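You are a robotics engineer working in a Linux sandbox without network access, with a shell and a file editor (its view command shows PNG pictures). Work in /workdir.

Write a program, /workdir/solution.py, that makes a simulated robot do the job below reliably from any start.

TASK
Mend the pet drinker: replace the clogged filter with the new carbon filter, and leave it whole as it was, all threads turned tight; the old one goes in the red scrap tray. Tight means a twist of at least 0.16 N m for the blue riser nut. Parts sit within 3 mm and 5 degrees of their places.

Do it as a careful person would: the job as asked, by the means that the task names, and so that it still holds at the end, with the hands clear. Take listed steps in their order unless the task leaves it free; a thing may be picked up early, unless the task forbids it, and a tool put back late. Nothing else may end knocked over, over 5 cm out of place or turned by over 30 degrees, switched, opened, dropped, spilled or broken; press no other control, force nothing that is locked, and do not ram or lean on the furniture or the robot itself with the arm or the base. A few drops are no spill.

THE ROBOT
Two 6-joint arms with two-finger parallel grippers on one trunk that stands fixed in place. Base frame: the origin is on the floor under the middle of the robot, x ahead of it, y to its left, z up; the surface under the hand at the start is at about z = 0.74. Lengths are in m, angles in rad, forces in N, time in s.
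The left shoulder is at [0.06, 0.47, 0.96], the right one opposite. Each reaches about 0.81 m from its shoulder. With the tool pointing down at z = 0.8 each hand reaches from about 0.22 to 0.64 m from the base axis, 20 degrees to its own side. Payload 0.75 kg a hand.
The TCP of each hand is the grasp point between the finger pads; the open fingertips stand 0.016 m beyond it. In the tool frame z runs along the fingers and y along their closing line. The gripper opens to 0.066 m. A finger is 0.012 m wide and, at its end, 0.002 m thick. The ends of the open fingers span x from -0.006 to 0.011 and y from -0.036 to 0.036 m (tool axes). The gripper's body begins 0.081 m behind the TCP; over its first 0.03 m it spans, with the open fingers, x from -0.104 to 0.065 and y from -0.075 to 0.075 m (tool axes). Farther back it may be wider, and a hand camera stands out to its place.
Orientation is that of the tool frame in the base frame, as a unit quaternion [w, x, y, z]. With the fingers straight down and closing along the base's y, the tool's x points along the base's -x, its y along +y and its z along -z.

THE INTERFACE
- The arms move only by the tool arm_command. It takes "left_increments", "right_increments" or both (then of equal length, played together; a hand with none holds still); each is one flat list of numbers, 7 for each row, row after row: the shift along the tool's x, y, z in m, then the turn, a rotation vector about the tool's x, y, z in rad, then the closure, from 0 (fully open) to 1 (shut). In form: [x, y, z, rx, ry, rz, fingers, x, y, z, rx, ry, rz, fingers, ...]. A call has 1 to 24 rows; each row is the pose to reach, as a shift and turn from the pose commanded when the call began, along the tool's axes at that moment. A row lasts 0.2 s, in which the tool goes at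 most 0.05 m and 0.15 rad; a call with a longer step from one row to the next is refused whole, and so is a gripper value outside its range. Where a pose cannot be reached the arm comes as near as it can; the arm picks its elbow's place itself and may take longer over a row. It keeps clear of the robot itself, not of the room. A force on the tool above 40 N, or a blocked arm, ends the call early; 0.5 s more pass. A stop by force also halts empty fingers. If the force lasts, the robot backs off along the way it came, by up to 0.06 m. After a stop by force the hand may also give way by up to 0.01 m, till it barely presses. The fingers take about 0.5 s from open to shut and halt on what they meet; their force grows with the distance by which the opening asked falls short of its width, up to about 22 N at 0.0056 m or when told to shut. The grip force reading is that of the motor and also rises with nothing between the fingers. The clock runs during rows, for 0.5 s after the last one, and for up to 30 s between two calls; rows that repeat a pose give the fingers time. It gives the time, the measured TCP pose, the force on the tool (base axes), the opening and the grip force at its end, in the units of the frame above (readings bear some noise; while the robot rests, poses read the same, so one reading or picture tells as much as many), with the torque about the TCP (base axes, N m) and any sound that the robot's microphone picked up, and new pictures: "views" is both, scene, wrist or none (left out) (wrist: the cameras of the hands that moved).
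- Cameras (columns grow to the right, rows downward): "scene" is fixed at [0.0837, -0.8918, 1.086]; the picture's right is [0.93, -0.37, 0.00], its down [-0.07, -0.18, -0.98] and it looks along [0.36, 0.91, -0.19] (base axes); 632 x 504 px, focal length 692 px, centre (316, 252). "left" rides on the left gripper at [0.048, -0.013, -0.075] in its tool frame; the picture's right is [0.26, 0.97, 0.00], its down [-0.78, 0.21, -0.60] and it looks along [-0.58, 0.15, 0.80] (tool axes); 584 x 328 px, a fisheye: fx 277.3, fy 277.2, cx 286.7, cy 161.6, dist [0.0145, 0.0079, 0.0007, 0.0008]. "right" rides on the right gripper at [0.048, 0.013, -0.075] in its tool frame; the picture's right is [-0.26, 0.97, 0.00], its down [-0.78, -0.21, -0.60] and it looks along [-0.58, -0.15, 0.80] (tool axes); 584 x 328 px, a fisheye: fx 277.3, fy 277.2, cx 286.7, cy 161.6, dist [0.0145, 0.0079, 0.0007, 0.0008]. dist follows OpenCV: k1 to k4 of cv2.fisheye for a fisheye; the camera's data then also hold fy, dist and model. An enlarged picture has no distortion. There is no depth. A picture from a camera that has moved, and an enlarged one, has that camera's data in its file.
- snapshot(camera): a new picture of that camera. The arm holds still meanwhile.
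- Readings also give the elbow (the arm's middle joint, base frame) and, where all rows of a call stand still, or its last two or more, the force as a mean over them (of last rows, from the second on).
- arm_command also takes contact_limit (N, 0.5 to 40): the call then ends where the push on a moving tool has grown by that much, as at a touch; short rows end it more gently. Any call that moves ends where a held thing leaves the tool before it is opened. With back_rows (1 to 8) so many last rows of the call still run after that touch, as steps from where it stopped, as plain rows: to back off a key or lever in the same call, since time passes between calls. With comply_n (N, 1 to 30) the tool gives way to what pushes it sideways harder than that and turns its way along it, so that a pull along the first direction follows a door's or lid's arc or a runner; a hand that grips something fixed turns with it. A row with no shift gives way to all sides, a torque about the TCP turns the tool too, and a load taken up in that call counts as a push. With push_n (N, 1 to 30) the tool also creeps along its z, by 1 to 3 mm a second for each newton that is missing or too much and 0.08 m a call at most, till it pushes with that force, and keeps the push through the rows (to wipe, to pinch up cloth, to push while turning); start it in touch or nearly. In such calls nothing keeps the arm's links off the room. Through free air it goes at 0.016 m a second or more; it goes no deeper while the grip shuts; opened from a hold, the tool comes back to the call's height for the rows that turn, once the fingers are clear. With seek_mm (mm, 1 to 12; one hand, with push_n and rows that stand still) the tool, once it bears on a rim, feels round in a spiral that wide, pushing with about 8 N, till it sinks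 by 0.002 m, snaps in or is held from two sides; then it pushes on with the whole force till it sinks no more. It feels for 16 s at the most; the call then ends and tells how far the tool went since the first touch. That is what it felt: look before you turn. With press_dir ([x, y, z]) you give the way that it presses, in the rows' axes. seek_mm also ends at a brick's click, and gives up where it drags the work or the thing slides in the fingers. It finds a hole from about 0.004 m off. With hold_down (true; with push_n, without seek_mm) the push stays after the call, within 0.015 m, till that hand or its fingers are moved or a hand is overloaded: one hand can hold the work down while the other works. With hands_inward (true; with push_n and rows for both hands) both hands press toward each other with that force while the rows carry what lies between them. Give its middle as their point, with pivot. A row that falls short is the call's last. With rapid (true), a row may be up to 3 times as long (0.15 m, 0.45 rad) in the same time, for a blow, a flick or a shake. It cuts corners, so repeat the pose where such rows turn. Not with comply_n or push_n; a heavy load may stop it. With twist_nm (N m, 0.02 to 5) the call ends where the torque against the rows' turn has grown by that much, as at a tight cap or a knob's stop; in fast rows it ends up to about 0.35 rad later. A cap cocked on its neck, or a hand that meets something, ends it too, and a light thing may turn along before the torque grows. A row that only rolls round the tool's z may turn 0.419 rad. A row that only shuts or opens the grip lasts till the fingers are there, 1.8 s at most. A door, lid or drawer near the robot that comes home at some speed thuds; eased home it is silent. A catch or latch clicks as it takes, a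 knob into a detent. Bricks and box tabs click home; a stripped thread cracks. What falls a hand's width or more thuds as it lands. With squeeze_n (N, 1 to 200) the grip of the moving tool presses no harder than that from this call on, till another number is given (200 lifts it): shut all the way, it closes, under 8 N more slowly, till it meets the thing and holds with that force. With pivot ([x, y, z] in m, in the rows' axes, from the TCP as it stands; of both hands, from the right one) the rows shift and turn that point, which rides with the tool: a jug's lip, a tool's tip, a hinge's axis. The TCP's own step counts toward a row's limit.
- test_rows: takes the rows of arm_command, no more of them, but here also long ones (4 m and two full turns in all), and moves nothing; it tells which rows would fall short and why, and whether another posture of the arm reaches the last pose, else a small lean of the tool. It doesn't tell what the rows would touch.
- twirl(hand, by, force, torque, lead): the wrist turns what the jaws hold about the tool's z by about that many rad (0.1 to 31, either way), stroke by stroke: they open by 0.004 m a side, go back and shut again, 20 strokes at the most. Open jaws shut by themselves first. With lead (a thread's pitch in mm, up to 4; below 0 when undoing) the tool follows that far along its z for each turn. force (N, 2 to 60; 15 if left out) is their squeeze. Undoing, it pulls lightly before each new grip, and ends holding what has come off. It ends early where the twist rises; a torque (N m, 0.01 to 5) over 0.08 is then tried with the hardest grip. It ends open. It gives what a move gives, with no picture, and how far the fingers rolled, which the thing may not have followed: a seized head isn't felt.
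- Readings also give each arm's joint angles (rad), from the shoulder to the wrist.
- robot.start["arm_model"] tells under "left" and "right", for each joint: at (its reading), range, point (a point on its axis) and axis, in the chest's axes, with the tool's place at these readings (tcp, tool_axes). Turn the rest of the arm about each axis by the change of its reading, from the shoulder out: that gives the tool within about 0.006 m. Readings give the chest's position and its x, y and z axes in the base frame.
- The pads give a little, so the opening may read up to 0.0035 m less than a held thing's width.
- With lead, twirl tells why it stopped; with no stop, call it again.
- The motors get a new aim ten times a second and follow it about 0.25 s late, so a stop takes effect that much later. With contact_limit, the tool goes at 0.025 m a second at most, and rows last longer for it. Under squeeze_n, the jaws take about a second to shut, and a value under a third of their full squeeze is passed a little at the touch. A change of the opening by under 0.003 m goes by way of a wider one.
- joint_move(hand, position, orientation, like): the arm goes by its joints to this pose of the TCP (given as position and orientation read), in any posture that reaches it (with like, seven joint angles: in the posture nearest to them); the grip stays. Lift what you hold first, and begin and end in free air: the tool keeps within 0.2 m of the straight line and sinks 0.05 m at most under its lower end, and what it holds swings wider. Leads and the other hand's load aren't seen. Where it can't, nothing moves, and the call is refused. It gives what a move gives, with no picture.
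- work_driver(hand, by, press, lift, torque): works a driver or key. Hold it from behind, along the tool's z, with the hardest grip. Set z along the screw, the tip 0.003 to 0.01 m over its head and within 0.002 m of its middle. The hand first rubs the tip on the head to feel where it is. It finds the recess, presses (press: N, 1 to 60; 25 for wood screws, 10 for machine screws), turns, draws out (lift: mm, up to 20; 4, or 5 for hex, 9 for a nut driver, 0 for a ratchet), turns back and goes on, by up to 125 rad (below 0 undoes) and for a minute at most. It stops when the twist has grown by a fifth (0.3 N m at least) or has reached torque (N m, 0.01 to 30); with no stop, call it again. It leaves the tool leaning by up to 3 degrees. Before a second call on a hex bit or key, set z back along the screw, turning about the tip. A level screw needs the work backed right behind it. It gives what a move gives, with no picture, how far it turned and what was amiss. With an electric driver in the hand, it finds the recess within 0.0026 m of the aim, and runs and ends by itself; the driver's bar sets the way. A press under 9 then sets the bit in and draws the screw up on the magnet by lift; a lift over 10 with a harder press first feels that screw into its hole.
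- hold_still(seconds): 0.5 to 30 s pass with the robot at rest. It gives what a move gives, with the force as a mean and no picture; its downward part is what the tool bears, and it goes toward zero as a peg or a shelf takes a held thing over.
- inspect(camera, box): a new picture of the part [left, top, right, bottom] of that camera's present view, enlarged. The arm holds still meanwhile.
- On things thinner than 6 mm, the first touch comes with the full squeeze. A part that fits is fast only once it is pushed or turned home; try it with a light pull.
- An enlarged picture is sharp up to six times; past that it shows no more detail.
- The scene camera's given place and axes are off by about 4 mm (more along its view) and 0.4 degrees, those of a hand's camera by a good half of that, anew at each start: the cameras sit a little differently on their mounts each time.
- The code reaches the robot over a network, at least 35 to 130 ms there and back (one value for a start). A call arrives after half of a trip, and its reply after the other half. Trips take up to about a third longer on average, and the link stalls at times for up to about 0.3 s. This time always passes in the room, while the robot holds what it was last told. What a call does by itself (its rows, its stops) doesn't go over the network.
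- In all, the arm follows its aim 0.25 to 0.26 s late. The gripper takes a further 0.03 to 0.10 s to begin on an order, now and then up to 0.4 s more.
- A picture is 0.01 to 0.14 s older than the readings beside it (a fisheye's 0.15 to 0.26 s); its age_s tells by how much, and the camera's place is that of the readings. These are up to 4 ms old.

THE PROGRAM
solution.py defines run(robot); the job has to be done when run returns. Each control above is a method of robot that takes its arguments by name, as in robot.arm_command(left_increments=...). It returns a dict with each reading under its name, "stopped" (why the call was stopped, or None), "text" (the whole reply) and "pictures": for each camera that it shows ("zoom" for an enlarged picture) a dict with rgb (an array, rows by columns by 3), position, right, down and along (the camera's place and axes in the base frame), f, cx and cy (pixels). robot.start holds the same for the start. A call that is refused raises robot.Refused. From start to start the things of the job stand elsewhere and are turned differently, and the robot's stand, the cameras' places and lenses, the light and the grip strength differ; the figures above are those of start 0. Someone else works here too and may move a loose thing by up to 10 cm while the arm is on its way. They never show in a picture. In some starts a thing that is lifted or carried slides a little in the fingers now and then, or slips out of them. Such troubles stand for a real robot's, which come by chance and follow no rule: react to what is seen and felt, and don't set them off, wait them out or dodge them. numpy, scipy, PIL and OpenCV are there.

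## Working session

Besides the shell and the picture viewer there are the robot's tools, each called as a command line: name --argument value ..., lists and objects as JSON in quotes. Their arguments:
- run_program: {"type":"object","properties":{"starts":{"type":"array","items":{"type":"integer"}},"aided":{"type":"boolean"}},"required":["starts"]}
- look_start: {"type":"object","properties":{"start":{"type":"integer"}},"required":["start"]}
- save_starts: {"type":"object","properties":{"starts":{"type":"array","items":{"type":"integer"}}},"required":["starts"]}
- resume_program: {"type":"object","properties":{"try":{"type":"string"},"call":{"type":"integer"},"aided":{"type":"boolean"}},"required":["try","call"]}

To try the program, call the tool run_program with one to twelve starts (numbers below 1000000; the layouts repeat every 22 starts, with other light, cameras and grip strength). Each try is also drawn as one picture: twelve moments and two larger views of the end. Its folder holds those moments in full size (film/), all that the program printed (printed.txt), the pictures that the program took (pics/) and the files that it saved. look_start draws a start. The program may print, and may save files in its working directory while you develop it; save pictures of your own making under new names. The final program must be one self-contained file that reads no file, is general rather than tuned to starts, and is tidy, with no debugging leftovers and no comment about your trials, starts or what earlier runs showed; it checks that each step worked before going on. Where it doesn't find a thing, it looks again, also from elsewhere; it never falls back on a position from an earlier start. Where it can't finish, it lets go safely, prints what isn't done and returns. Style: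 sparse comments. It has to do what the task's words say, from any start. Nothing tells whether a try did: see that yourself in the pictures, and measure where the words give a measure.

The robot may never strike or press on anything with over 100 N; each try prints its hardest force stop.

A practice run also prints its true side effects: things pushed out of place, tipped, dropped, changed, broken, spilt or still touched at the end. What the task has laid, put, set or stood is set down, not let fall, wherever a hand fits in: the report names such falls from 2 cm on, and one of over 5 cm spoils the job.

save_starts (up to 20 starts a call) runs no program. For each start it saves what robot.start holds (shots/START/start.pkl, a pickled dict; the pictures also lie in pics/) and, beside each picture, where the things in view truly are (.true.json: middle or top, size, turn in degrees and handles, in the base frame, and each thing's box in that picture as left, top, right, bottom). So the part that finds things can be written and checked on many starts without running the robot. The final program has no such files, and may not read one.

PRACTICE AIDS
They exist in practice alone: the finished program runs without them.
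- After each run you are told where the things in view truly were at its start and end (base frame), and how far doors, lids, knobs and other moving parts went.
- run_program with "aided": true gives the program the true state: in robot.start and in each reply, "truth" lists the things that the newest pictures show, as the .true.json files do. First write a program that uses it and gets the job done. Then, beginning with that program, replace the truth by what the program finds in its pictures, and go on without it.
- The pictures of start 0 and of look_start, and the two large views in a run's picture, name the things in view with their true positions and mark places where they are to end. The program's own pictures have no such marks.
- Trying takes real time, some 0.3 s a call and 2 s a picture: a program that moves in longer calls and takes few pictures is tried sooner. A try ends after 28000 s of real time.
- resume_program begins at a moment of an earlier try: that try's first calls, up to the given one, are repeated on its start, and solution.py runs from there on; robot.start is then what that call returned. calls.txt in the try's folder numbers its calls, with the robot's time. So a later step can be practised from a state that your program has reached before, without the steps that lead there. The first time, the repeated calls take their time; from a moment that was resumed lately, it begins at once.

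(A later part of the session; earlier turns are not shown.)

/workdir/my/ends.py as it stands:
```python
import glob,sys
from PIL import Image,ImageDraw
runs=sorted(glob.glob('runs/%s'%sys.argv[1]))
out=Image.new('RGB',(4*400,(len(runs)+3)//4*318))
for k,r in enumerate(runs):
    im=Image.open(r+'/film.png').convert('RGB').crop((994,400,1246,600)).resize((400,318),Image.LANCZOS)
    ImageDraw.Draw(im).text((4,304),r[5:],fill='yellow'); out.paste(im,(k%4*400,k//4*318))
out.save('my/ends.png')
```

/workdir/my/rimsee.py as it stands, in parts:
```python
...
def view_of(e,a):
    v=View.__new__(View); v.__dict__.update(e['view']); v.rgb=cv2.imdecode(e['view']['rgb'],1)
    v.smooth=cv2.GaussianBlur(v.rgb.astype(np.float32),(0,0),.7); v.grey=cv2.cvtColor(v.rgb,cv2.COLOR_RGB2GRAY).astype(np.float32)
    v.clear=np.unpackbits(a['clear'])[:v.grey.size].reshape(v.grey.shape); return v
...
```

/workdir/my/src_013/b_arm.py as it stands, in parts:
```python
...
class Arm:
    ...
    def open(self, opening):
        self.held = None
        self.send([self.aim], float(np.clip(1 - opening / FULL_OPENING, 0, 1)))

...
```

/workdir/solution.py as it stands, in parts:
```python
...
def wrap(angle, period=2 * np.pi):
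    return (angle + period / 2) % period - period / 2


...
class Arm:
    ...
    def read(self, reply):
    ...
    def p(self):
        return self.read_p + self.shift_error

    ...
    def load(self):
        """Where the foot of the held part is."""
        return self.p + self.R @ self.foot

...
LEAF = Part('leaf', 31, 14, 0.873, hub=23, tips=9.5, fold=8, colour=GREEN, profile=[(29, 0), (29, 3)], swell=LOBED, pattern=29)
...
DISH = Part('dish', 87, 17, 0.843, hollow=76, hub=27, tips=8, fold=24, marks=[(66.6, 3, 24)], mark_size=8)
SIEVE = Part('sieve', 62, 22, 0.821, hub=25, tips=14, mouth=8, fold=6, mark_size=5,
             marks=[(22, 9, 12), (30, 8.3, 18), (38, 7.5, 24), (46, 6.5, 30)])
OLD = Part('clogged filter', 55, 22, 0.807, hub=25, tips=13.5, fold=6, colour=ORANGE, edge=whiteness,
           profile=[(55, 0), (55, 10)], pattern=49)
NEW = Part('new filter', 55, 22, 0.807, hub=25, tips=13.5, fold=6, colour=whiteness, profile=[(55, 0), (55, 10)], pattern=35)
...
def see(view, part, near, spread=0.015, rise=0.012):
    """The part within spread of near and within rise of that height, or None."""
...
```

View /workdir/my/ends.png

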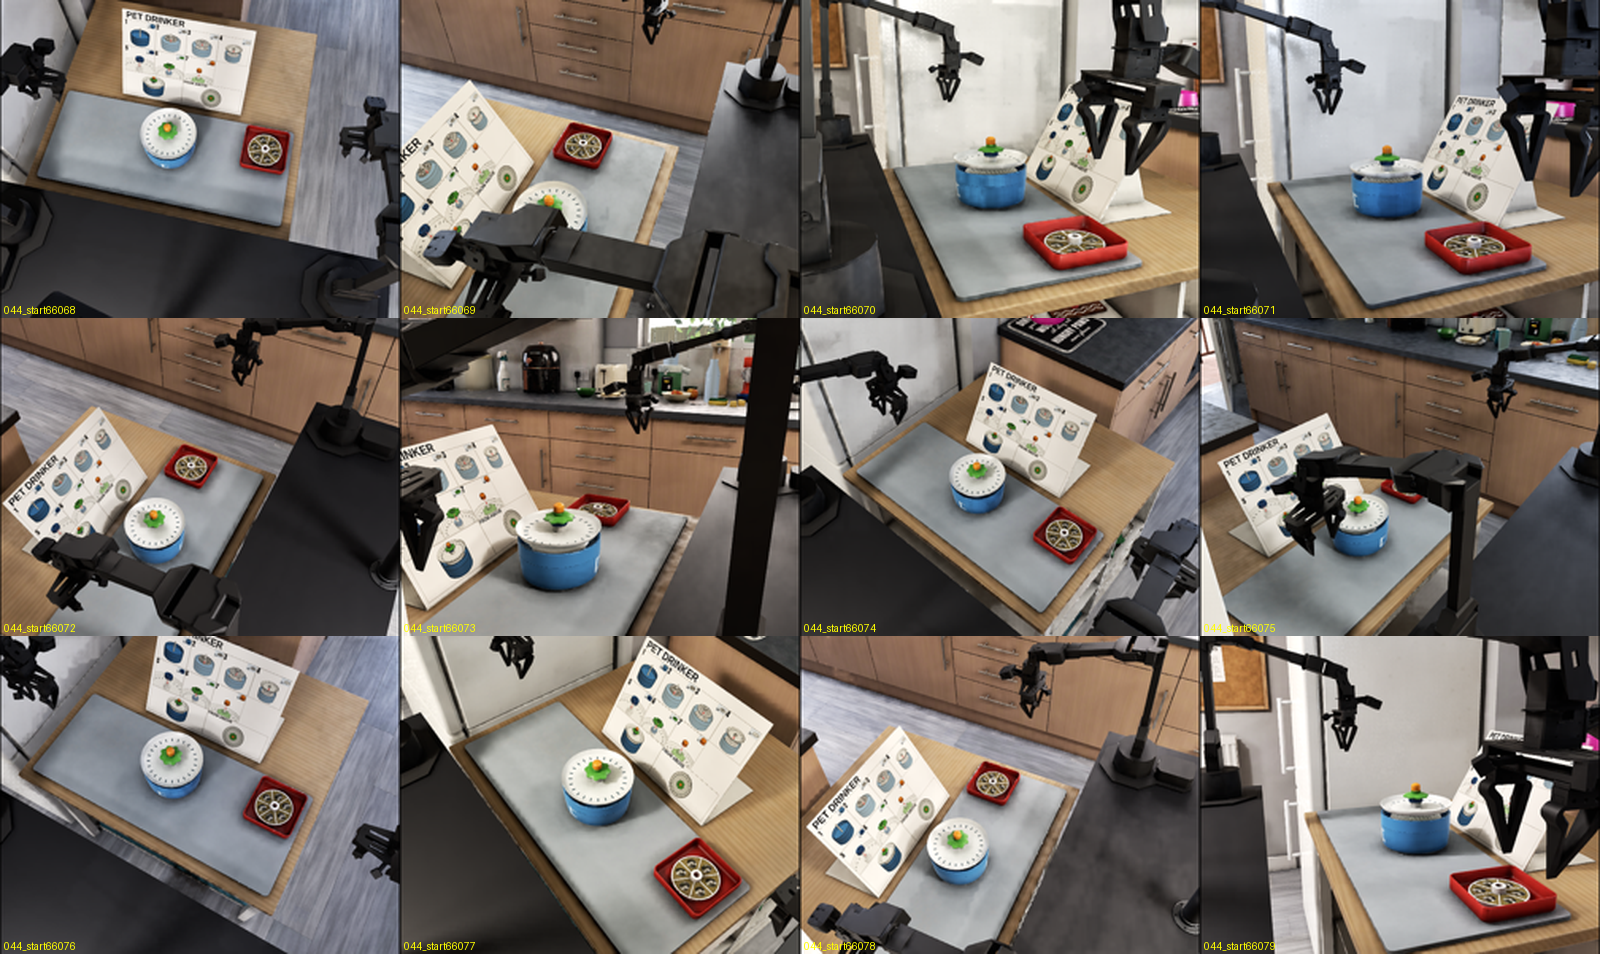

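run_program --starts '[66080,66081,66082,66083,66084,66085,66086,66087,66088,66089]'

```text
start 66080: the program ran to its end; ended at 844 s after 438 calls; force stops 0; side effects: none; picture: runs/045_start66080/film.png
truly, at the start (base frame, m): carbon filter middle [0.365, -0.045, 0.76], turned -118.0 degrees; steel hair sieve middle [0.48, 0.202, 0.832], turned -90.0 degrees; white drinking dish middle [0.48, 0.202, 0.851], turned -90.0 degrees; green leaf spout middle [0.48, 0.202, 0.88], turned -90.0 degrees; orange spout cap middle [0.48, 0.202, 0.896], turned -90.0 degrees; clogged filter middle [0.48, 0.202, 0.818], turned -90.0 degrees; drinker scrap top [0.525, -0.108, 0.753], turned -90.0 degrees; red scrap tray middle [0.525, -0.108, 0.764], turned -90.0 degrees; pet drinker tank middle [0.48, 0.202, 0.822], turned -90.0 degrees; grey drinker board middle [0.45, 0.202, 0.744], turned -90.0 degrees
truly, at the end (base frame, m): carbon filter middle [0.481, 0.205, 0.818], turned -142.0 degrees; white drinking dish middle [0.481, 0.205, 0.851], turned -83.0 degrees; green leaf spout middle [0.481, 0.204, 0.88], turned 171.0 degrees; orange spout cap middle [0.48, 0.204, 0.896], turned -110.0 degrees; clogged filter middle [0.526, -0.104, 0.764], turned -109.0 degrees; drinker scrap top [0.525, -0.108, 0.753], turned -90.0 degrees; pet drinker tank middle [0.48, 0.204, 0.822], turned -82.0 degrees; grey drinker board middle [0.45, 0.202, 0.744], turned -90.0 degrees; red scrap tray middle [0.525, -0.108, 0.764], turned -90.0 degrees; pet drinker leaflet middle [0.74, 0.202, 0.873], turned -90.0 degrees
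the leaf slipped out of the fingers: trying again
The drinker is mended.

start 66081: the program ran to its end; ended at 929 s after 505 calls; force stops 0; side effects: none; picture: runs/045_start66081/film.png
truly, at the start (base frame, m): carbon filter middle [0.312, -0.067, 0.76], turned 104.0 degrees; steel hair sieve middle [0.43, 0.052, 0.832], turned -90.0 degrees; white drinking dish middle [0.43, 0.052, 0.851], turned -90.0 degrees; green leaf spout middle [0.43, 0.052, 0.88], turned -90.0 degrees; blue riser nut middle [0.43, 0.052, 0.866], turned -90.0 degrees; orange spout cap middle [0.43, 0.052, 0.896], turned -90.0 degrees; drinker scrap top [0.475, -0.258, 0.753], turned -90.0 degrees; pet drinker tank middle [0.43, 0.052, 0.822], turned -90.0 degrees; grey drinker board middle [0.4, 0.052, 0.744], turned -90.0 degrees; red scrap tray middle [0.475, -0.258, 0.764], turned -90.0 degrees
truly, at the end (base frame, m): carbon filter middle [0.422, 0.065, 0.818], turned 152.0 degrees; steel hair sieve middle [0.422, 0.064, 0.832], turned -90.0 degrees; white drinking dish middle [0.422, 0.065, 0.851], turned -88.0 degrees; green leaf spout middle [0.421, 0.065, 0.88], turned -89.0 degrees; blue riser nut middle [0.421, 0.065, 0.866], turned 7.0 degrees; orange spout cap middle [0.421, 0.065, 0.896], turned -91.0 degrees; clogged filter middle [0.469, -0.258, 0.764], turned -88.0 degrees; drinker scrap top [0.475, -0.258, 0.753], turned -90.0 degrees; red scrap tray middle [0.475, -0.258, 0.764], turned -90.0 degrees; pet drinker tank middle [0.421, 0.065, 0.822], turned -88.0 degrees
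the dish slipped out of the fingers: trying again
the sieve slipped out of the fingers: trying again
the new filter has to be reached in another way: trying again
The drinker is mended.

start 66082: the program ran to its end; ended at 755 s after 406 calls; force stops 0; side effects: none; picture: runs/045_start66082/film.png
truly, at the start (base frame, m): carbon filter middle [0.324, 0.08, 0.76], turned 104.0 degrees; steel hair sieve middle [0.43, 0.202, 0.832], turned -90.0 degrees; white drinking dish middle [0.43, 0.202, 0.851], turned -90.0 degrees; green leaf spout middle [0.43, 0.202, 0.88], turned -90.0 degrees; blue riser nut middle [0.43, 0.202, 0.866], turned -90.0 degrees; orange spout cap middle [0.43, 0.202, 0.896], turned -90.0 degrees; clogged filter middle [0.43, 0.202, 0.818], turned -90.0 degrees; drinker scrap top [0.475, -0.108, 0.753], turned -90.0 degrees; red scrap tray middle [0.475, -0.108, 0.764], turned -90.0 degrees; pet drinker tank middle [0.43, 0.202, 0.822], turned -90.0 degrees; grey drinker board middle [0.4, 0.202, 0.744], turned -90.0 degrees; pet drinker leaflet middle [0.69, 0.202, 0.873], turned -90.0 degrees
truly, at the end (base frame, m): carbon filter middle [0.428, 0.201, 0.818], turned 87.0 degrees; steel hair sieve middle [0.428, 0.2, 0.832], turned -91.0 degrees; white drinking dish middle [0.428, 0.201, 0.851], turned -92.0 degrees; green leaf spout middle [0.428, 0.2, 0.88], turned -94.0 degrees; blue riser nut middle [0.428, 0.2, 0.866], turned 9.0 degrees; orange spout cap middle [0.428, 0.2, 0.896], turned -91.0 degrees; clogged filter middle [0.476, -0.105, 0.764], turned -91.0 degrees; drinker scrap top [0.475, -0.108, 0.753], turned -90.0 degrees; pet drinker tank middle [0.428, 0.2, 0.822], turned -91.0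 degrees; grey drinker board middle [0.4, 0.202, 0.744], turned -90.0 degrees; pet drinker leaflet middle [0.69, 0.202, 0.873], turned -90.0 degrees; red scrap tray middle [0.475, -0.108, 0.764], turned -90.0 degrees
The drinker is mended.

start 66083: the program ran to its end; ended at 857 s after 443 calls; force stops 0; side effects: none; picture: runs/045_start66083/film.png
truly, at the start (base frame, m): carbon filter middle [0.353, -0.102, 0.76], turned 69.0 degrees; steel hair sieve middle [0.48, 0.102, 0.832], turned -90.0 degrees; white drinking dish middle [0.48, 0.102, 0.851], turned -90.0 degrees; green leaf spout middle [0.48, 0.102, 0.88], turned -90.0 degrees; blue riser nut middle [0.48, 0.102, 0.866], turned -90.0 degrees; orange spout cap middle [0.48, 0.102, 0.896], turned -90.0 degrees; clogged filter middle [0.48, 0.102, 0.818], turned -90.0 degrees; drinker scrap top [0.525, -0.208, 0.753], turned -90.0 degrees; pet drinker tank middle [0.48, 0.102, 0.822], turned -90.0 degrees; grey drinker board middle [0.45, 0.102, 0.744], turned -90.0 degrees; red scrap tray middle [0.525, -0.208, 0.764], turned -90.0 degrees; pet drinker leaflet middle [0.74, 0.102, 0.873], turned -90.0 degrees
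truly, at the end (base frame, m): carbon filter middle [0.48, 0.104, 0.818], turned 95.0 degrees; white drinking dish middle [0.48, 0.104, 0.851], turned -88.0 degrees; green leaf spout middle [0.479, 0.104, 0.88], turned -89.0 degrees; orange spout cap middle [0.479, 0.104, 0.896], turned -90.0 degrees; clogged filter middle [0.524, -0.208, 0.764], turned -88.0 degrees; drinker scrap top [0.525, -0.208, 0.753], turned -90.0 degrees; red scrap tray middle [0.525, -0.208, 0.764], turned -90.0 degrees; pet drinker tank middle [0.479, 0.104, 0.822], turned -88.0 degrees; grey drinker board middle [0.45, 0.102, 0.744], turned -90.0 degrees
The drinker is mended.

start 66084: the program ran to its end; ended at 802 s after 423 calls; force stops 0; side effects: none; picture: runs/045_start66084/film.png
truly, at the start (base frame, m): carbon filter middle [0.442, 0.003, 0.76], turned -23.0 degrees; white drinking dish middle [0.43, 0.152, 0.851], turned -90.0 degrees; green leaf spout middle [0.43, 0.152, 0.88], turned -90.0 degrees; orange spout cap middle [0.43, 0.152, 0.896], turned -90.0 degrees; drinker scrap top [0.475, -0.158, 0.753], turned -90.0 degrees; red scrap tray middle [0.475, -0.158, 0.764], turned -90.0 degrees; pet drinker tank middle [0.43, 0.152, 0.822], turned -90.0 degrees; grey drinker board middle [0.4, 0.152, 0.744], turned -90.0 degrees; pet drinker leaflet middle [0.69, 0.152, 0.873], turned -90.0 degrees
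truly, at the end (base frame, m): carbon filter middle [0.429, 0.153, 0.818], turned -23.0 degrees; white drinking dish middle [0.428, 0.153, 0.851], turned -90.0 degrees; green leaf spout middle [0.428, 0.154, 0.88], turned -98.0 degrees; orange spout cap middle [0.429, 0.153, 0.896], turned -91.0 degrees; clogged filter middle [0.477, -0.157, 0.764], turned -89.0 degrees; drinker scrap top [0.475, -0.158, 0.753], turned -90.0 degrees; pet drinker tank middle [0.429, 0.153, 0.822], turned -89.0 degrees; red scrap tray middle [0.475, -0.158, 0.764], turned -90.0 degrees; grey drinker board middle [0.4, 0.152, 0.744], turned -90.0 degrees; pet drinker leaflet middle [0.69, 0.152, 0.873], turned -90.0 degrees
The drinker is mended.

start 66085: the program ran to its end; ended at 1018 s after 501 calls; force stops 0; side effects: none; picture: runs/045_start66085/film.png
truly, at the start (base frame, m): carbon filter middle [0.366, 0.062, 0.76], turned 112.0 degrees; steel hair sieve middle [0.53, 0.152, 0.832], turned -90.0 degrees; white drinking dish middle [0.53, 0.152, 0.851], turned -90.0 degrees; green leaf spout middle [0.53, 0.152, 0.88], turned -90.0 degrees; blue riser nut middle [0.53, 0.152, 0.866], turned -90.0 degrees; orange spout cap middle [0.53, 0.152, 0.896], turned -90.0 degrees; drinker scrap top [0.575, -0.158, 0.753], turned -90.0 degrees; red scrap tray middle [0.575, -0.158, 0.764], turned -90.0 degrees; pet drinker tank middle [0.53, 0.152, 0.822], turned -90.0 degrees; grey drinker board middle [0.5, 0.152, 0.744], turned -90.0 degrees
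truly, at the end (base frame, m): carbon filter middle [0.532, 0.161, 0.818], turned 70.0 degrees; steel hair sieve middle [0.532, 0.161, 0.832], turned -106.0 degrees; white drinking dish middle [0.532, 0.161, 0.851], turned -106.0 degrees; green leaf spout middle [0.532, 0.161, 0.88], turned -102.0 degrees; blue riser nut middle [0.531, 0.161, 0.866], turned -13.0 degrees; orange spout cap middle [0.531, 0.161, 0.896], turned -91.0 degrees; clogged filter middle [0.578, -0.158, 0.764], turned -110.0 degrees; drinker scrap top [0.575, -0.158, 0.753], turned -90.0 degrees; pet drinker tank middle [0.531, 0.161, 0.822], turned -105.0 degrees; grey drinker board middle [0.5, 0.152, 0.744], turned -90.0 degrees; red scrap tray middle [0.575, -0.158, 0.764], turned -90.0 degrees
the sieve slipped out of the fingers: trying again
The drinker is mended.

start 66086: the program ran to its end; ended at 826 s after 411 calls; force stops 0; side effects: none; picture: runs/045_start66086/film.png
truly, at the start (base frame, m): carbon filter middle [0.3, -0.049, 0.76], turned 84.0 degrees; steel hair sieve middle [0.43, 0.052, 0.832], turned -90.0 degrees; white drinking dish middle [0.43, 0.052, 0.851], turned -90.0 degrees; green leaf spout middle [0.43, 0.052, 0.88], turned -90.0 degrees; orange spout cap middle [0.43, 0.052, 0.896], turned -90.0 degrees; clogged filter middle [0.43, 0.052, 0.818], turned -90.0 degrees; drinker scrap top [0.475, -0.258, 0.753], turned -90.0 degrees; pet drinker tank middle [0.43, 0.052, 0.822], turned -90.0 degrees; grey drinker board middle [0.4, 0.052, 0.744], turned -90.0 degrees; red scrap tray middle [0.475, -0.258, 0.764], turned -90.0 degrees
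truly, at the end (base frame, m): carbon filter middle [0.426, 0.052, 0.818], turned 90.0 degrees; white drinking dish middle [0.427, 0.052, 0.851], turned -93.0 degrees; green leaf spout middle [0.425, 0.052, 0.88], turned -94.0 degrees; orange spout cap middle [0.426, 0.052, 0.896], turned -99.0 degrees; clogged filter middle [0.476, -0.253, 0.764], turned -94.0 degrees; drinker scrap top [0.475, -0.258, 0.753], turned -90.0 degrees; red scrap tray middle [0.475, -0.258, 0.764], turned -90.0 degrees; pet drinker tank middle [0.426, 0.052, 0.822], turned -93.0 degrees
The drinker is mended.

start 66087: the program ran to its end; ended at 938 s after 464 calls; force stops 0; side effects: none; picture: runs/045_start66087/film.png
truly, at the start (base frame, m): carbon filter middle [0.325, -0.109, 0.76], turned -55.0 degrees; white drinking dish middle [0.48, 0.102, 0.851], turned -90.0 degrees; green leaf spout middle [0.48, 0.102, 0.88], turned -90.0 degrees; orange spout cap middle [0.48, 0.102, 0.896], turned -90.0 degrees; drinker scrap top [0.525, -0.208, 0.753], turned -90.0 degrees; pet drinker tank middle [0.48, 0.102, 0.822], turned -90.0 degrees; grey drinker board middle [0.45, 0.102, 0.744], turned -90.0 degrees; red scrap tray middle [0.525, -0.208, 0.764], turned -90.0 degrees; pet drinker leaflet middle [0.74, 0.102, 0.873], turned -90.0 degrees
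truly, at the end (base frame, m): carbon filter middle [0.481, 0.103, 0.818], turned -35.0 degrees; white drinking dish middle [0.482, 0.102, 0.851], turned -91.0 degrees; green leaf spout middle [0.482, 0.103, 0.88], turned -91.0 degrees; orange spout cap middle [0.482, 0.103, 0.896], turned -91.0 degrees; clogged filter middle [0.524, -0.207, 0.764], turned -90.0 degrees; drinker scrap top [0.525, -0.208, 0.753], turned -90.0 degrees; red scrap tray middle [0.525, -0.208, 0.764], turned -90.0 degrees; pet drinker tank middle [0.481, 0.103, 0.822], turned -90.0 degrees; grey drinker board middle [0.45, 0.102, 0.744], turned -90.0 degrees
The drinker is mended.

start 66088: the program ran to its end; ended at 848 s after 440 calls; force stops 0; side effects: none; picture: runs/045_start66088/film.png
truly, at the start (base frame, m): carbon filter middle [0.281, -0.16, 0.76], turned 135.0 degrees; steel hair sieve middle [0.43, 0.052, 0.832], turned -90.0 degrees; white drinking dish middle [0.43, 0.052, 0.851], turned -90.0 degrees; green leaf spout middle [0.43, 0.052, 0.88], turned -90.0 degrees; blue riser nut middle [0.43, 0.052, 0.866], turned -90.0 degrees; orange spout cap middle [0.43, 0.052, 0.896], turned -90.0 degrees; drinker scrap top [0.475, -0.258, 0.753], turned -90.0 degrees; pet drinker tank middle [0.43, 0.052, 0.822], turned -90.0 degrees; grey drinker board middle [0.4, 0.052, 0.744], turned -90.0 degrees; red scrap tray middle [0.475, -0.258, 0.764], turned -90.0 degrees
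truly, at the end (base frame, m): carbon filter middle [0.424, 0.055, 0.818], turned 150.0 degrees; steel hair sieve middle [0.424, 0.055, 0.832], turned -87.0 degrees; white drinking dish middle [0.424, 0.056, 0.851], turned -88.0 degrees; green leaf spout middle [0.424, 0.057, 0.88], turned -89.0 degrees; blue riser nut middle [0.424, 0.056, 0.866], turned 11.0 degrees; orange spout cap middle [0.424, 0.056, 0.896], turned -90.0 degrees; clogged filter middle [0.476, -0.253, 0.764], turned -83.0 degrees; drinker scrap top [0.475, -0.258, 0.753], turned -90.0 degrees; red scrap tray middle [0.475, -0.258, 0.764], turned -90.0 degrees; pet drinker tank middle [0.424, 0.056, 0.822], turned -85.0 degrees
The drinker is mended.

start 66089: the program ran to its end; ended at 810 s after 423 calls; force stops 0; side effects: none; picture: runs/045_start66089/film.png
truly, at the start (base frame, m): carbon filter middle [0.445, 0.008, 0.76], turned -139.0 degrees; steel hair sieve middle [0.43, 0.152, 0.832], turned -90.0 degrees; white drinking dish middle [0.43, 0.152, 0.851], turned -90.0 degrees; green leaf spout middle [0.43, 0.152, 0.88], turned -90.0 degrees; blue riser nut middle [0.43, 0.152, 0.866], turned -90.0 degrees; orange spout cap middle [0.43, 0.152, 0.896], turned -90.0 degrees; drinker scrap top [0.475, -0.158, 0.753], turned -90.0 degrees; pet drinker tank middle [0.43, 0.152, 0.822], turned -90.0 degrees; red scrap tray middle [0.475, -0.158, 0.764], turned -90.0 degrees; grey drinker board middle [0.4, 0.152, 0.744], turned -90.0 degrees
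truly, at the end (base frame, m): carbon filter middle [0.43, 0.151, 0.818], turned -151.0 degrees; steel hair sieve middle [0.43, 0.151, 0.832], turned -90.0 degrees; white drinking dish middle [0.43, 0.151, 0.851], turned -90.0 degrees; green leaf spout middle [0.43, 0.152, 0.88], turned -92.0 degrees; blue riser nut middle [0.43, 0.151, 0.866], turned 12.0 degrees; orange spout cap middle [0.43, 0.151, 0.896], turned -91.0 degrees; clogged filter middle [0.475, -0.158, 0.764], turned -119.0 degrees; drinker scrap top [0.475, -0.158, 0.753], turned -90.0 degrees; pet drinker tank middle [0.43, 0.151, 0.822], turned -90.0 degrees; red scrap tray middle [0.475, -0.158, 0.764], turned -90.0 degrees; grey drinker board middle [0.4, 0.152, 0.744], turned -90.0 degrees; pet drinker leaflet middle [0.69, 0.152, 0.873], turned -90.0 degrees
The drinker is mended.
```

```bash
cd /workdir && python3 my/ends.py '045_*'; ls my; tail -3 runs/045_start66085/calls.txt | cut -c1-200; ls runs/045_start66085
```

```text
a.png
a1.py
a2.py
a3.py
a4.py
a5.py
a6.py
again.py
cam.py
cap.py
capcrop.py
capfalse.py
capsee.py
capsign.py
card.png
d1.py
dip.py
drag.py
drop.py
e1.py
e2.py
e3.py
e4.py
e5.py
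e6.py
e7.py
e8.py
ends.png
ends.py
final_028.py
final_029.py
final_033.py
final_040.py
final_044.py
first_miss.py
flip.py
g1.py
g2.py
g3.py
g4.py
g5.py
g6.py
ins.py
j1.py
j2.py
kin.py
lib0.py
m1.txt
m2.txt
mc.py
miss.py
mock.py
mont.py
mount_off.py
mounts.py
moved.py
off.py
off_old.py
outl.py
press.py
press2.py
probe.py
reachmap.py
redo.py
regress.py
res3.py
rim.py
rimsee.py
scenes0.png
scenes1.png
show.py
slips.py
src_013
src_015
src_018
src_021
src_022
src_024
src_027
src_028
src_029
src_033
src_040
src_044
stress.py
sum.py
t1.py
t2.py
t3.py
t4.py
t5.py
tints.py
true_cam.py
true_cam2.py
x1.py
x2.py
x3.py
x4.py
x4all.py
x5.py
x5all.py
x6.py
z.png
zerr.py
zooms.py
499 1010.4 s inspect
500 1016.0 s arm_command
501 1017.6 s arm_command
calls.txt
film
film.png
pics
printed.txt
solution.py
```

View /workdir/my/ends.png

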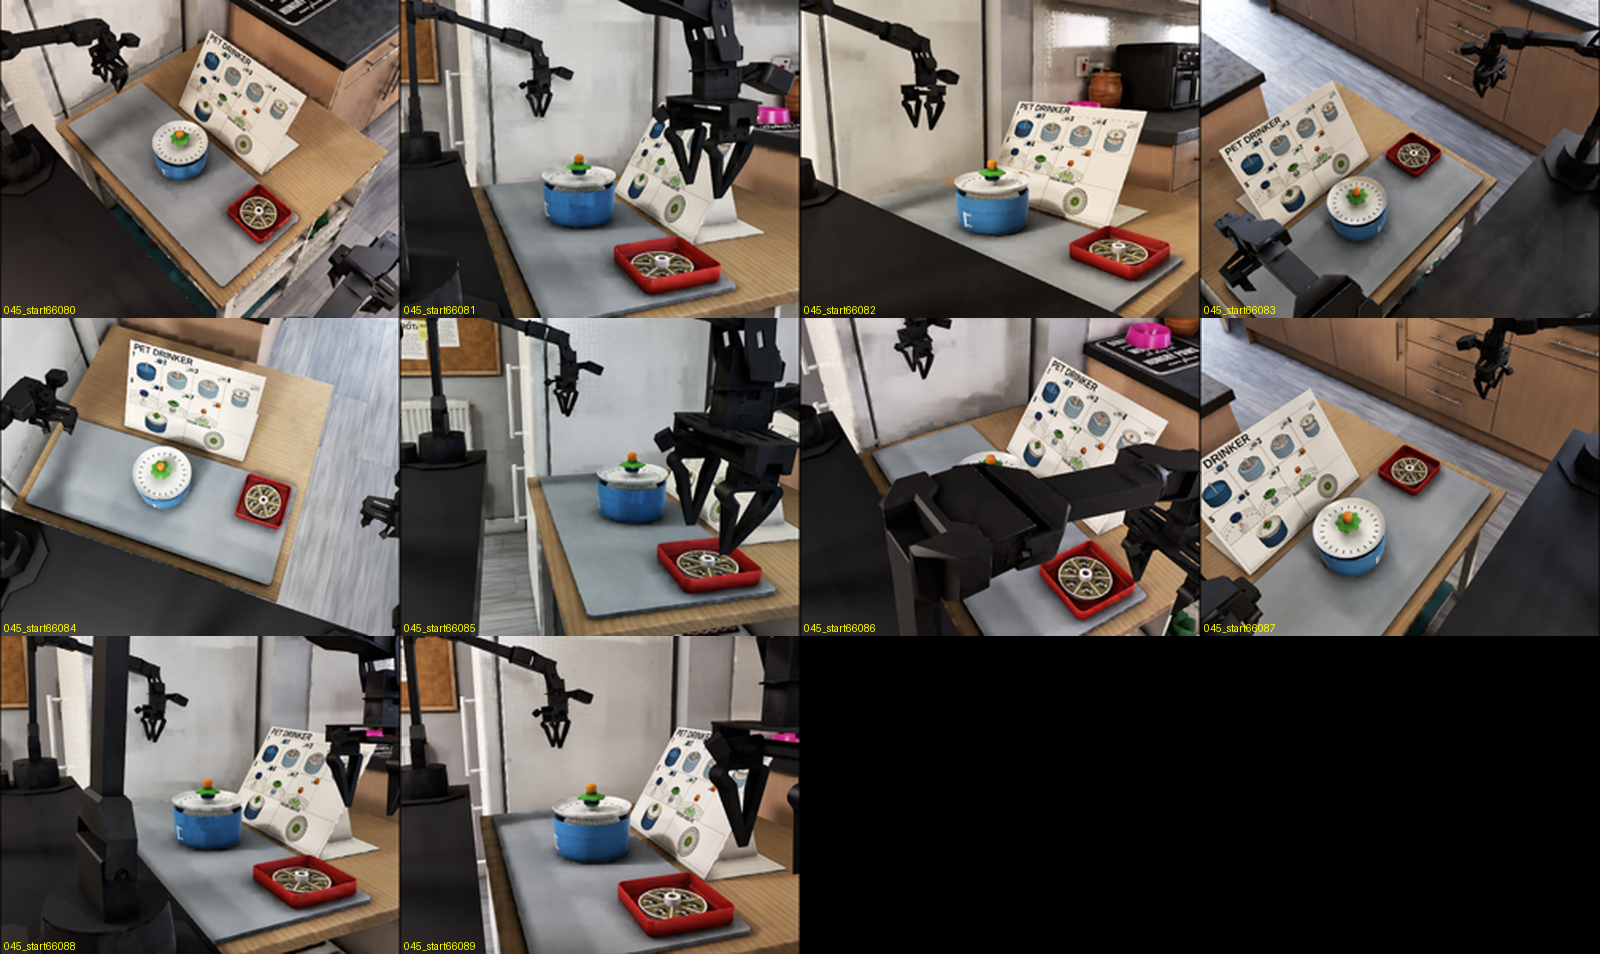

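```bash
cd /workdir && sed -n 60,197p src/c_see.py; ls runs | sed 's/_.*//' | uniq -c | tr '\n' ' '; ls runs/*/log.pkl | sed 's/_.*//' | uniq -c | tr '\n' ' '
```

```text
def placed(points, x):
    return points @ (rot([x[3], x[4], 0]) @ rot([0, 0, x[5]])).T + x[:3]


def refine(misses, x, pull):
    """Least squares in which large misses count for little."""
    for _ in range(3):
        weight = 1 / np.hypot(1, misses(x) / max(0.7, 1.5 * np.median(np.abs(misses(x)))))
        x = least_squares(lambda y: np.r_[misses(y) * weight, pull(y)], x, x_scale=[1, 1, 1, 20, 20, 20], max_nfev=3).x
    return x


def dark_spots(view, size):
    """Middles of the dark marks narrower than size pixels on a lighter ground."""
    k = int(size) // 2 * 2 + 3
    grey = cv2.GaussianBlur(view.grey, (0, 0), 0.6)
    ground = cv2.morphologyEx(grey, cv2.MORPH_CLOSE, np.ones((k, k), np.uint8))
    depth = 1 - grey / (ground + 1)
    deepest = cv2.dilate(depth, np.ones((5, 5), np.uint8))
    dark = (depth > np.maximum(0.2, deepest / 2)) & (ground > 45)
    count, labels, stats, _ = cv2.connectedComponentsWithStats(dark.astype(np.uint8))
    spots = []
    for i in range(1, count):
        x, y, w, h, area = stats[i]
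        box = np.s_[max(y - 1, 0):y + h + 1, max(x - 1, 0):x + w + 1]
        if area < 3 + (size / 9) ** 2 or max(w, h) > 2 * k or not view.clear[box].all():
            continue
        weight = cv2.dilate((labels[box] == i).astype(np.uint8), np.ones((3, 3))) * np.clip(depth[box] - 0.1, 0, 1)
        rows, columns = np.indices(weight.shape)
        spots.append(np.array([(columns * weight).sum(), (rows * weight).sum()]) / weight.sum() + [x - 1, y - 1])
    return np.array(spots).reshape(-1, 2)


def fit_marks(view, part, spots, x):
    model = np.concatenate([circle(*ring) for ring in part.marks])
    for tolerance in np.array([0.75, 0.5, 0.25, 0.12, 0.09]) * part.mark_size:
        uv = view.project(placed(model, x))
        gaps = np.linalg.norm(uv[:, None] - spots[None], axis=2)
        good = gaps.min(1) < tolerance * view.scale(x[:3]) + 0.3
        if good.sum() < 7 * len(part.marks):
            return None
        seen = spots[gaps.argmin(1)[good]]
        x = refine(lambda y: (view.project(placed(model[good], y)) - seen).ravel(), x, lambda y: y[3:5] * 2)
    around = placed(model[:, None] + circle(0.8 * part.mark_size, 0, 8), x)
    return Sighting(x, good.sum() / (view.shows(view.project(around)).all(1) | good).sum())


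def see_marks(view, part, near, spread):
    """Sightings of a part by its rings of marks."""
    radius, height, _ = part.marks[-1]
    spots = dark_spots(view, part.mark_size * view.f[0] / max(view.t[2] - near[2], 0.07))
    spots = spots[np.linalg.norm(view.on_level(spots, near[2] + height)[:, :2] - near[:2], axis=1) < spread + part.radius]
    P = view.on_level(spots, near[2] + height)[:, :2]
    i, j = np.triu_indices(len(P), 1)
    length = np.linalg.norm(P[j] - P[i], axis=1)
    i, j, length = (a[(length > 0.6 * radius) & (length < 1.7 * radius)] for a in (i, j, length))
    middle, across = (P[i] + P[j]) / 2, unit_normals(P[j] - P[i]) * np.sqrt(radius ** 2 - length ** 2 / 4)[:, None]
    centres = np.r_[middle + across, middle - across]
    centres = centres[np.linalg.norm(centres - near[:2], axis=1) < spread]
    centres = centres[::len(centres) // 3000 + 1]
    yaws = np.arange(24) * 2 * np.pi / part.fold / 24
    score = np.zeros((len(centres), len(yaws)))
    for radius, height, count in part.marks:
        d = view.on_level(spots, near[2] + height)[None, :, :2] - centres[:, None]
        off = (np.linalg.norm(d, axis=2) - radius) / (0.6 * part.mark_size)
        beat = np.exp(1j * count * np.arctan2(d[..., 1], d[..., 0]) - off ** 2).sum(1)
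        score += (beat[:, None] * np.exp(-1j * count * yaws)).real
    for _ in range(6 if len(centres) else 0):
        k, turn = np.unravel_index(np.argmax(score), score.shape)
        yield fit_marks(view, part, spots, np.r_[centres[k], near[2], 0, 0, yaws[turn]])
        score[np.linalg.norm(centres - centres[k], axis=1) < 0.5 * part.mark_size] = -1


def likely_places(view, part, shade, near, spread):
    """Places where a round patch of the part's size and colour stands out, best first."""
    cell = part.radius / 8
    steps = np.arange(-int(spread / cell) - 12, int(spread / cell) + 13) * cell
    grid = np.dstack([*np.meshgrid(steps, steps), np.full((len(steps),) * 2, part.rings[:2, 0, 2].max())]) + near
    uv = view.project(grid)
    seen = view.shows(uv).astype(np.float32)
    values = sample(shade, uv)
    plan = np.maximum(values - np.median(values[seen > 0] if seen.any() else 0), 0) * seen
    r = np.hypot(*np.mgrid[-12:13, -12:13])
    inner, outer = (cv2.filter2D(plan, -1, ring / ring.sum()) / (cv2.filter2D(seen, -1, ring / ring.sum()) + 0.2)
                    for ring in ((r > 4) & (r < 7.9), (r > 8.5) & (r < 11)))
    score = np.where(np.linalg.norm(grid[..., :2] - near[:2], axis=2) < spread, inner - outer, -1)
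    peaks = (score == cv2.dilate(score, np.ones((5, 5)))) & (score > 0.03)
    return [at(p, near[2]) for p in grid[peaks][np.argsort(-score[peaks])[:5]]]


def pattern_yaw(view, part, shade, x):
    uv = view.project(placed(circle(part.pattern, part.rings[-1, 0, 2], 240), np.r_[x[:5], 0]))
    seen = view.shows(uv)
    values = sample(shade, uv) * seen
    beat = (values - values.sum() / max(seen.sum(), 1)) * seen * np.exp(1j * part.fold * np.arange(240) * np.pi / 120)
    return np.angle(beat.sum()) / part.fold


def outline(view, part, x):
    """The part's points that make its outline in the picture, and the outline's normals."""
    rings = view.project(placed(part.rings, x))
    normals = unit_normals(np.roll(rings[0], 1, 0) - np.roll(rings[0], -1, 0))
    return part.rings[np.argmax((rings * normals).sum(-1), 0), np.arange(96)], normals


def best_match(view, part, shade, place):
    """The place nearby at which most of the outline falls on edges."""
    points, normals = outline(view, part, np.r_[place, 0, 0, 0])
    cell = part.radius / 24
    places = place + np.mgrid[-10:11, -10:11, 0:1].reshape(3, -1).T * cell
    uv, across = view.project(points + places[:, None]), normals * max(cell * view.scale(place), 1.5)
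    fall = np.clip(sample(shade, uv - across) - sample(shade, uv + across), -0.06, 0.06)
    return places[np.argmax((fall * view.shows(uv)).sum(1))]


def fit_outline(view, part, shade, place, tilt=(0, 0)):
    x = np.r_[place, tilt, 0]
    for step, reach in enumerate(np.array([3, 2, 1, 0.5, 0.4]) * (1.1 * MM + part.radius / 22)):
        if part.fold and step < 4:
            x[5] = pattern_yaw(view, part, shade, x)
        points, normals = outline(view, part, x)
        uv = view.project(placed(points, x))
        offsets, strength = find_edges(shade, uv, normals, max(reach * view.scale(x[:3]), 2.5))
        found = uv + offsets[:, None] * normals
        found += find_edges(view.smooth, found, normals, 2)[0][:, None] * normals
        seen = view.shows(uv)
        good = seen & view.shows(found) & (strength > max(0.025, 0.3 * np.percentile(strength * seen, 80)))
        if good.sum() < 20:
            return None

        def misses(y):
            return ((view.project(placed(points, y)) - found) * normals).sum(1)[good]

        firm = np.array([150, *part.upright * np.ones(2)]) * (8 if step < 2 else 1)
        x = refine(misses, x, lambda y, yaw=x[5]: np.r_[(y[2:5] - [place[2], *tilt]) * firm, y[5] - yaw])
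    close = np.abs(misses(x)) < 0.7 + (0.7 * MM + part.radius / 200) * view.scale(x[:3])
      1 003       1 004       1 005       1 006       4 007       1 008       2 009       1 010       3 011       1 012       6 013       4 014      12 015       2 016       8 017      12 018      10 019       8 020      12 021      12 022      12 023      12 024       4 025       4 026      12 027      12 028      12 029       1 030      10 031      10 032      12 033      10 034       6 035       5 036       6 037       5 038       5 039      12 040      10 041       3 042       4 043      12 044      10 045       1 runs/005       1 runs/006       4 runs/007       1 runs/008       2 runs/009       2 runs/011       1 runs/012       6 runs/013      12 runs/015       8 runs/017      12 runs/018      10 runs/019       8 runs/020      12 runs/021      12 runs/022      12 runs/024      12 runs/027      10 runs/031      10 runs/032       6 runs/035       5 runs/036       6 runs/037       5 runs/038       5 runs/039       3 runs/042       4 runs/043 
```

```bash
cd /workdir && tail -45 runs/026*/solution.py | tail -50 | cut -c1-220; cat runs/026*/printed.txt | cut -c1-400 | head -30
```

```text
as found 12 9 10 6 7 12 9 5 9 9 4 7 8 9 11 5 7 6 4 2 5 7 6 6 turned 1.18 tank 0.01
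more 46 52 63 (-0.01 F8) 43 42 43 (-0.03 F8)
undo 44 36 38 20 25 29 31 31 36 30 38 36 29 18 17 18 16 12 10 10 12 3 9 5 turned 1.18 tank 0.08
more 39 44 39 (-0.01 F5) 35 37 31 (-0.02 F7) 30 42 33 (-0.05 F8) 43 38 38 (-0.11 F9) 63 35 10 (-0.17 F4) 13 26 29 (-0.20 F8)
undo 33 25 27 15 13 28 31 47 39 32 21 22 24 18 16 7 8 12 4 7 5 8 5 4 turned 1.19 tank 0.06
as found 11 8 5 7 4 10 6 8 10 8 7 8 9 7 4 4 8 3 10 8 7 8 6 12 turned 1.20 tank -0.01
more 37 46 54 (-0.02 F6) 53 56 50 (-0.07 F6)
undo 33 30 27 22 18 27 36 44 41 32 29 24 20 20 13 19 11 6 12 7 11 9 9 11 turned 1.19 tank 0.05
more 11 30 43 (-0.01 F9) 54 62 59 (-0.05 F8) 50 49 47 (-0.08 F7) 47 33 33 (-0.12 F8) 34 37 35 (-0.18 F4) 35 28 31 (-0.21 F3)
undo 6 23 39 44 48 43 38 40 41 27 30 30 35 33 33 27 39 25 24 24 19 19 11 11 turned 1.18 tank 0.12
as found 12 12 13 10 10 5 7 11 8 8 8 7 9 12 10 10 12 14 10 8 8 6 10 11 turned 1.19 tank 0.00
more 45 48 45 (-0.01 F7) 62 73 74 (-0.04 F11)
undo 44 41 41 30 20 38 56 52 51 36 30 25 18 22 18 17 10 11 8 10 8 9 10 5 turned 1.19 tank 0.06
more 33 44 50 (-0.00 F7) 59 56 82 (-0.02 F10) 77 79 69 (-0.07 F11) 62 62 44 (-0.12 F11) 49 39 52 (-0.14 F7) 51 54 45 (-0.19 F7)
undo 20 32 58 71 69 63 51 41 36 28 23 22 17 11 10 12 6 12 7 7 6 9 6 8 turned 1.18 tank 0.07
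as found 10 11 10 5 9 9 7 9 7 9 7 8 12 4 6 6 8 10 9 8 9 8 12 6 turned 1.19 tank -0.01
more 28 38 47 (-0.02 F6) 55 61 69 (-0.03 F9)
undo 35 32 28 25 26 41 55 42 43 30 25 19 17 11 16 11 12 8 7 8 7 6 4 6 turned 1.20 tank 0.05
more 18 33 50 (-0.01 F10) 53 62 65 (-0.04 F7) 60 63 68 (-0.07 F10) 56 39 59 (-0.11 F10) 43 51 44 (-0.14 F7) 36 36 42 (-0.16 F9)
undo 27 28 45 62 58 55 39 36 25 22 22 20 14 16 12 8 11 7 10 9 12 12 9 9 turned 1.19 tank 0.05tail: option used in invalid context -- 4
```

```bash
cd /workdir && f=$(ls runs/025*/solution.py | head -1); tail -n 32 $f | cut -c1-200; cat runs/025*/printed.txt | cut -c1-300 | head -14
cat > my/yawacc.py <<'E'
import glob,sys,collections
exec(open('my/rimsee.py').read().split("if __name__")[0])
P={p.name:p for p in (OLD,NEW,SIEVE,DISH,LEAF)}
D=collections.defaultdict(list)
for r in sorted(glob.glob('runs/01[5-9]*')+glob.glob('runs/0[23]*')):
    try: L=pickle.load(open(r+'/log.pkl','rb'))
    except Exception: continue
    for e in L:
        for a in e.get('asks',[]):
            part=P.get(a['part']); T=a.get('truth')
            if not part or not T or not a['found'] or a['spread'] not in (.006,.01): continue
            try: v=view_of(e,a)
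            except Exception: continue
            f=see(v,part,a['near'],a['spread'],a['rise'])
            if f: D[part.name,'riser' if a['spread']==.006 else 'held'].append(np.degrees(wrap(f.yaw-np.radians(T['yaw']),2*np.pi/part.fold)))
np.set_printoptions(precision=1)
for k,v in sorted(D.items()):
    per=360/P[k[0]].fold; v=np.array(v); m=np.angle(np.exp(2j*np.pi*v/per).sum())*per/2/np.pi; e=wrap(v-m,per)
    print(k,len(v),'offset %.1f'%m,'pct',np.percentile(e,[0,5,25,75,95,100]))
E
OMP_NUM_THREADS=1 timeout 560 python3 my/yawacc.py
```

```text
for _n in 'search locate over over_tank let_go over_tray pass_on park press_cap work_in draw_off lay_in_tray grip set_down slip_on unscrew tighten cinch regrip_nut'.split(): _wrap(Job, _n, 2)
_persist = Job.persist
def persist(self, step, part):
    state = {k: v for k, v in self.__dict__.items() if k not in ('robot', 'left', 'right', 'busy', 'stack', 'loose', 'yaws', 'to_do')}
    pickle.dump(dict(job=state, to_do=[(f.__name__, p.name) for f, p in self.to_do], busy=self.busy.side, stack=[p.name for p in self.stack], loose={p.name: v for p, v in self.loose.items()}, yaws={p.
        arms={a.side: {k: v for k, v in a.__dict__.items() if k not in ('robot', 'lens')} for a in (self.left, self.right)}),
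        open('state_%d_%s_%s.pkl' % (NOW['n'], getattr(step, '__name__', ''), part.name.split()[0]), 'wb'))
    return _persist(self, step, part)
Job.persist = persist
_run = run
def run(robot):
    try: _run(Spy(robot))
    except Trouble as e: print('TROUBLE', e)
    except Exception: say(traceback.format_exc()); print(traceback.format_exc()[-700:])
    finally:
        pickle.dump(LOG, open('log.pkl', 'wb'))
def run(robot):
    robot = Spy(robot); job = Job(robot); arm = job.left
    def undo(tag):
        job.over_tank(); job.grip(arm, NUT, at(job.tank, NUT.seat), DOWN); arm.held = None
        arm.move((arm.p - UP * 3 * MM, arm.R), touching=True)
        t0, q0, out = job.tank_turn, arm.q[5], []
        for k in range(22):
            arm.roll(0.025 if k < 16 else 0.08); out.append('%.2f' % -arm.twist)
        job.see_tank(arm.look())
        print(tag, ' '.join(out), 'turned %.2f tank %.2f' % (arm.q[5] - q0, job.tank_turn - t0))
        arm.roll(1.0); job.let_go(arm, HOVER); arm.roll(-arm.yaw)
    job.survey()
    for part in CAP, LEAF: job.persist(job.remove, part)
    undo('as found')
    for k in range(2):
        job.tighten(); undo('mine    ')
as found 0.09 0.09 0.09 0.06 0.05 0.06 0.06 0.05 0.08 0.07 0.05 0.08 0.09 0.07 0.08 0.07 0.07 0.06 0.10 0.08 0.07 0.10 turned 0.86 tank 0.01
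mine     0.28 0.33 0.23 0.21 0.16 0.21 0.17 0.20 0.15 0.17 0.14 0.13 0.11 0.10 0.09 0.10 0.09 0.06 0.06 0.10 0.06 0.07 turned 0.88 tank 0.05
mine     0.35 0.32 0.27 0.28 0.24 0.22 0.19 0.19 0.20 0.18 0.17 0.15 0.17 0.12 0.17 0.10 0.12 0.08 0.06 0.04 0.08 0.05 turned 0.88 tank 0.06
as found 0.13 0.11 0.12 0.09 0.10 0.07 0.08 0.07 0.05 0.08 0.06 0.07 0.09 -0.00 0.07 0.08 0.09 0.05 0.09 0.09 0.12 0.09 turned 0.86 tank -0.00
mine     0.27 0.23 0.21 0.20 0.19 0.17 0.15 0.16 0.14 0.14 0.14 0.13 0.12 0.13 0.10 0.06 0.06 0.10 0.08 0.04 0.08 0.07 turned 0.87 tank 0.03
mine     0.35 0.37 0.27 0.28 0.28 0.23 0.20 0.20 0.18 0.12 0.15 0.21 0.12 0.11 0.11 0.11 0.09 0.07 0.08 0.04 0.06 0.07 turned 0.88 tank 0.04
as found 0.09 0.10 0.14 0.11 0.09 0.09 0.06 0.07 0.09 0.02 0.06 0.09 0.10 0.09 0.08 0.09 0.08 0.09 0.08 0.04 0.11 0.06 turned 0.86 tank -0.00
mine     0.35 0.35 0.33 0.32 0.27 0.22 0.23 0.22 0.21 0.22 0.16 0.18 0.16 0.19 0.15 0.12 0.14 0.13 0.09 0.13 0.11 0.09 turned 0.87 tank 0.05
mine     0.34 0.27 0.33 0.25 0.27 0.23 0.20 0.19 0.22 0.15 0.17 0.07 0.16 0.14 0.11 0.08 0.11 0.10 0.07 0.08 0.06 0.06 turned 0.87 tank 0.04
as found 0.10 0.11 0.09 0.05 0.09 0.07 0.08 0.08 0.07 0.05 0.10 0.07 0.05 0.04 0.08 0.10 0.08 0.07 0.06 0.03 0.10 0.08 turned 0.87 tank -0.01
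mine     0.22 0.28 0.23 0.22 0.20 0.21 0.19 0.17 0.18 0.15 0.14 0.15 0.15 0.12 0.15 0.06 0.04 0.06 0.04 0.06 0.08 0.06 turned 0.87 tank 0.04
mine     0.25 0.25 0.26 0.26 0.21 0.19 0.20 0.20 0.13 0.14 0.11 0.15 0.14 0.05 0.07 0.14 0.08 0.09 0.08 0.07 0.08 0.04 turned 0.87 tank 0.03
('clogged filter', 'held') 227 offset -0.8 pct [-20.8  -6.2  -3.3   2.9   8.8  14.3]
('clogged filter', 'riser') 48 offset -1.6 pct [-5.5 -3.  -1.5  1.5  4.3  4.9]
('dish', 'held') 125 offset -1.5 pct [-4.7 -3.  -1.6  1.8  6.   6.8]
('dish', 'riser') 103 offset -0.9 pct [-3.6 -3.1 -1.4  1.6  4.1  5.6]
('leaf', 'held') 320 offset -1.5 pct [-6.2 -3.3 -1.1  1.3  3.3  7.5]
('leaf', 'riser') 97 offset -1.0 pct [-3.6 -3.2 -1.5  1.3  4.   5.4]
('new filter', 'held') 117 offset 0.3 pct [-10.5  -7.4  -3.3   3.2   9.4  12.3]
('new filter', 'riser') 44 offset 1.0 pct [-5.1 -4.7 -2.2  2.1  5.2 13.8]
('sieve', 'held') 105 offset -1.6 pct [-5.8 -3.6 -2.1  1.5  5.8  7.2]
('sieve', 'riser') 83 offset -1.0 pct [-3.8 -3.  -1.3  1.3  4.7  5.6]
```

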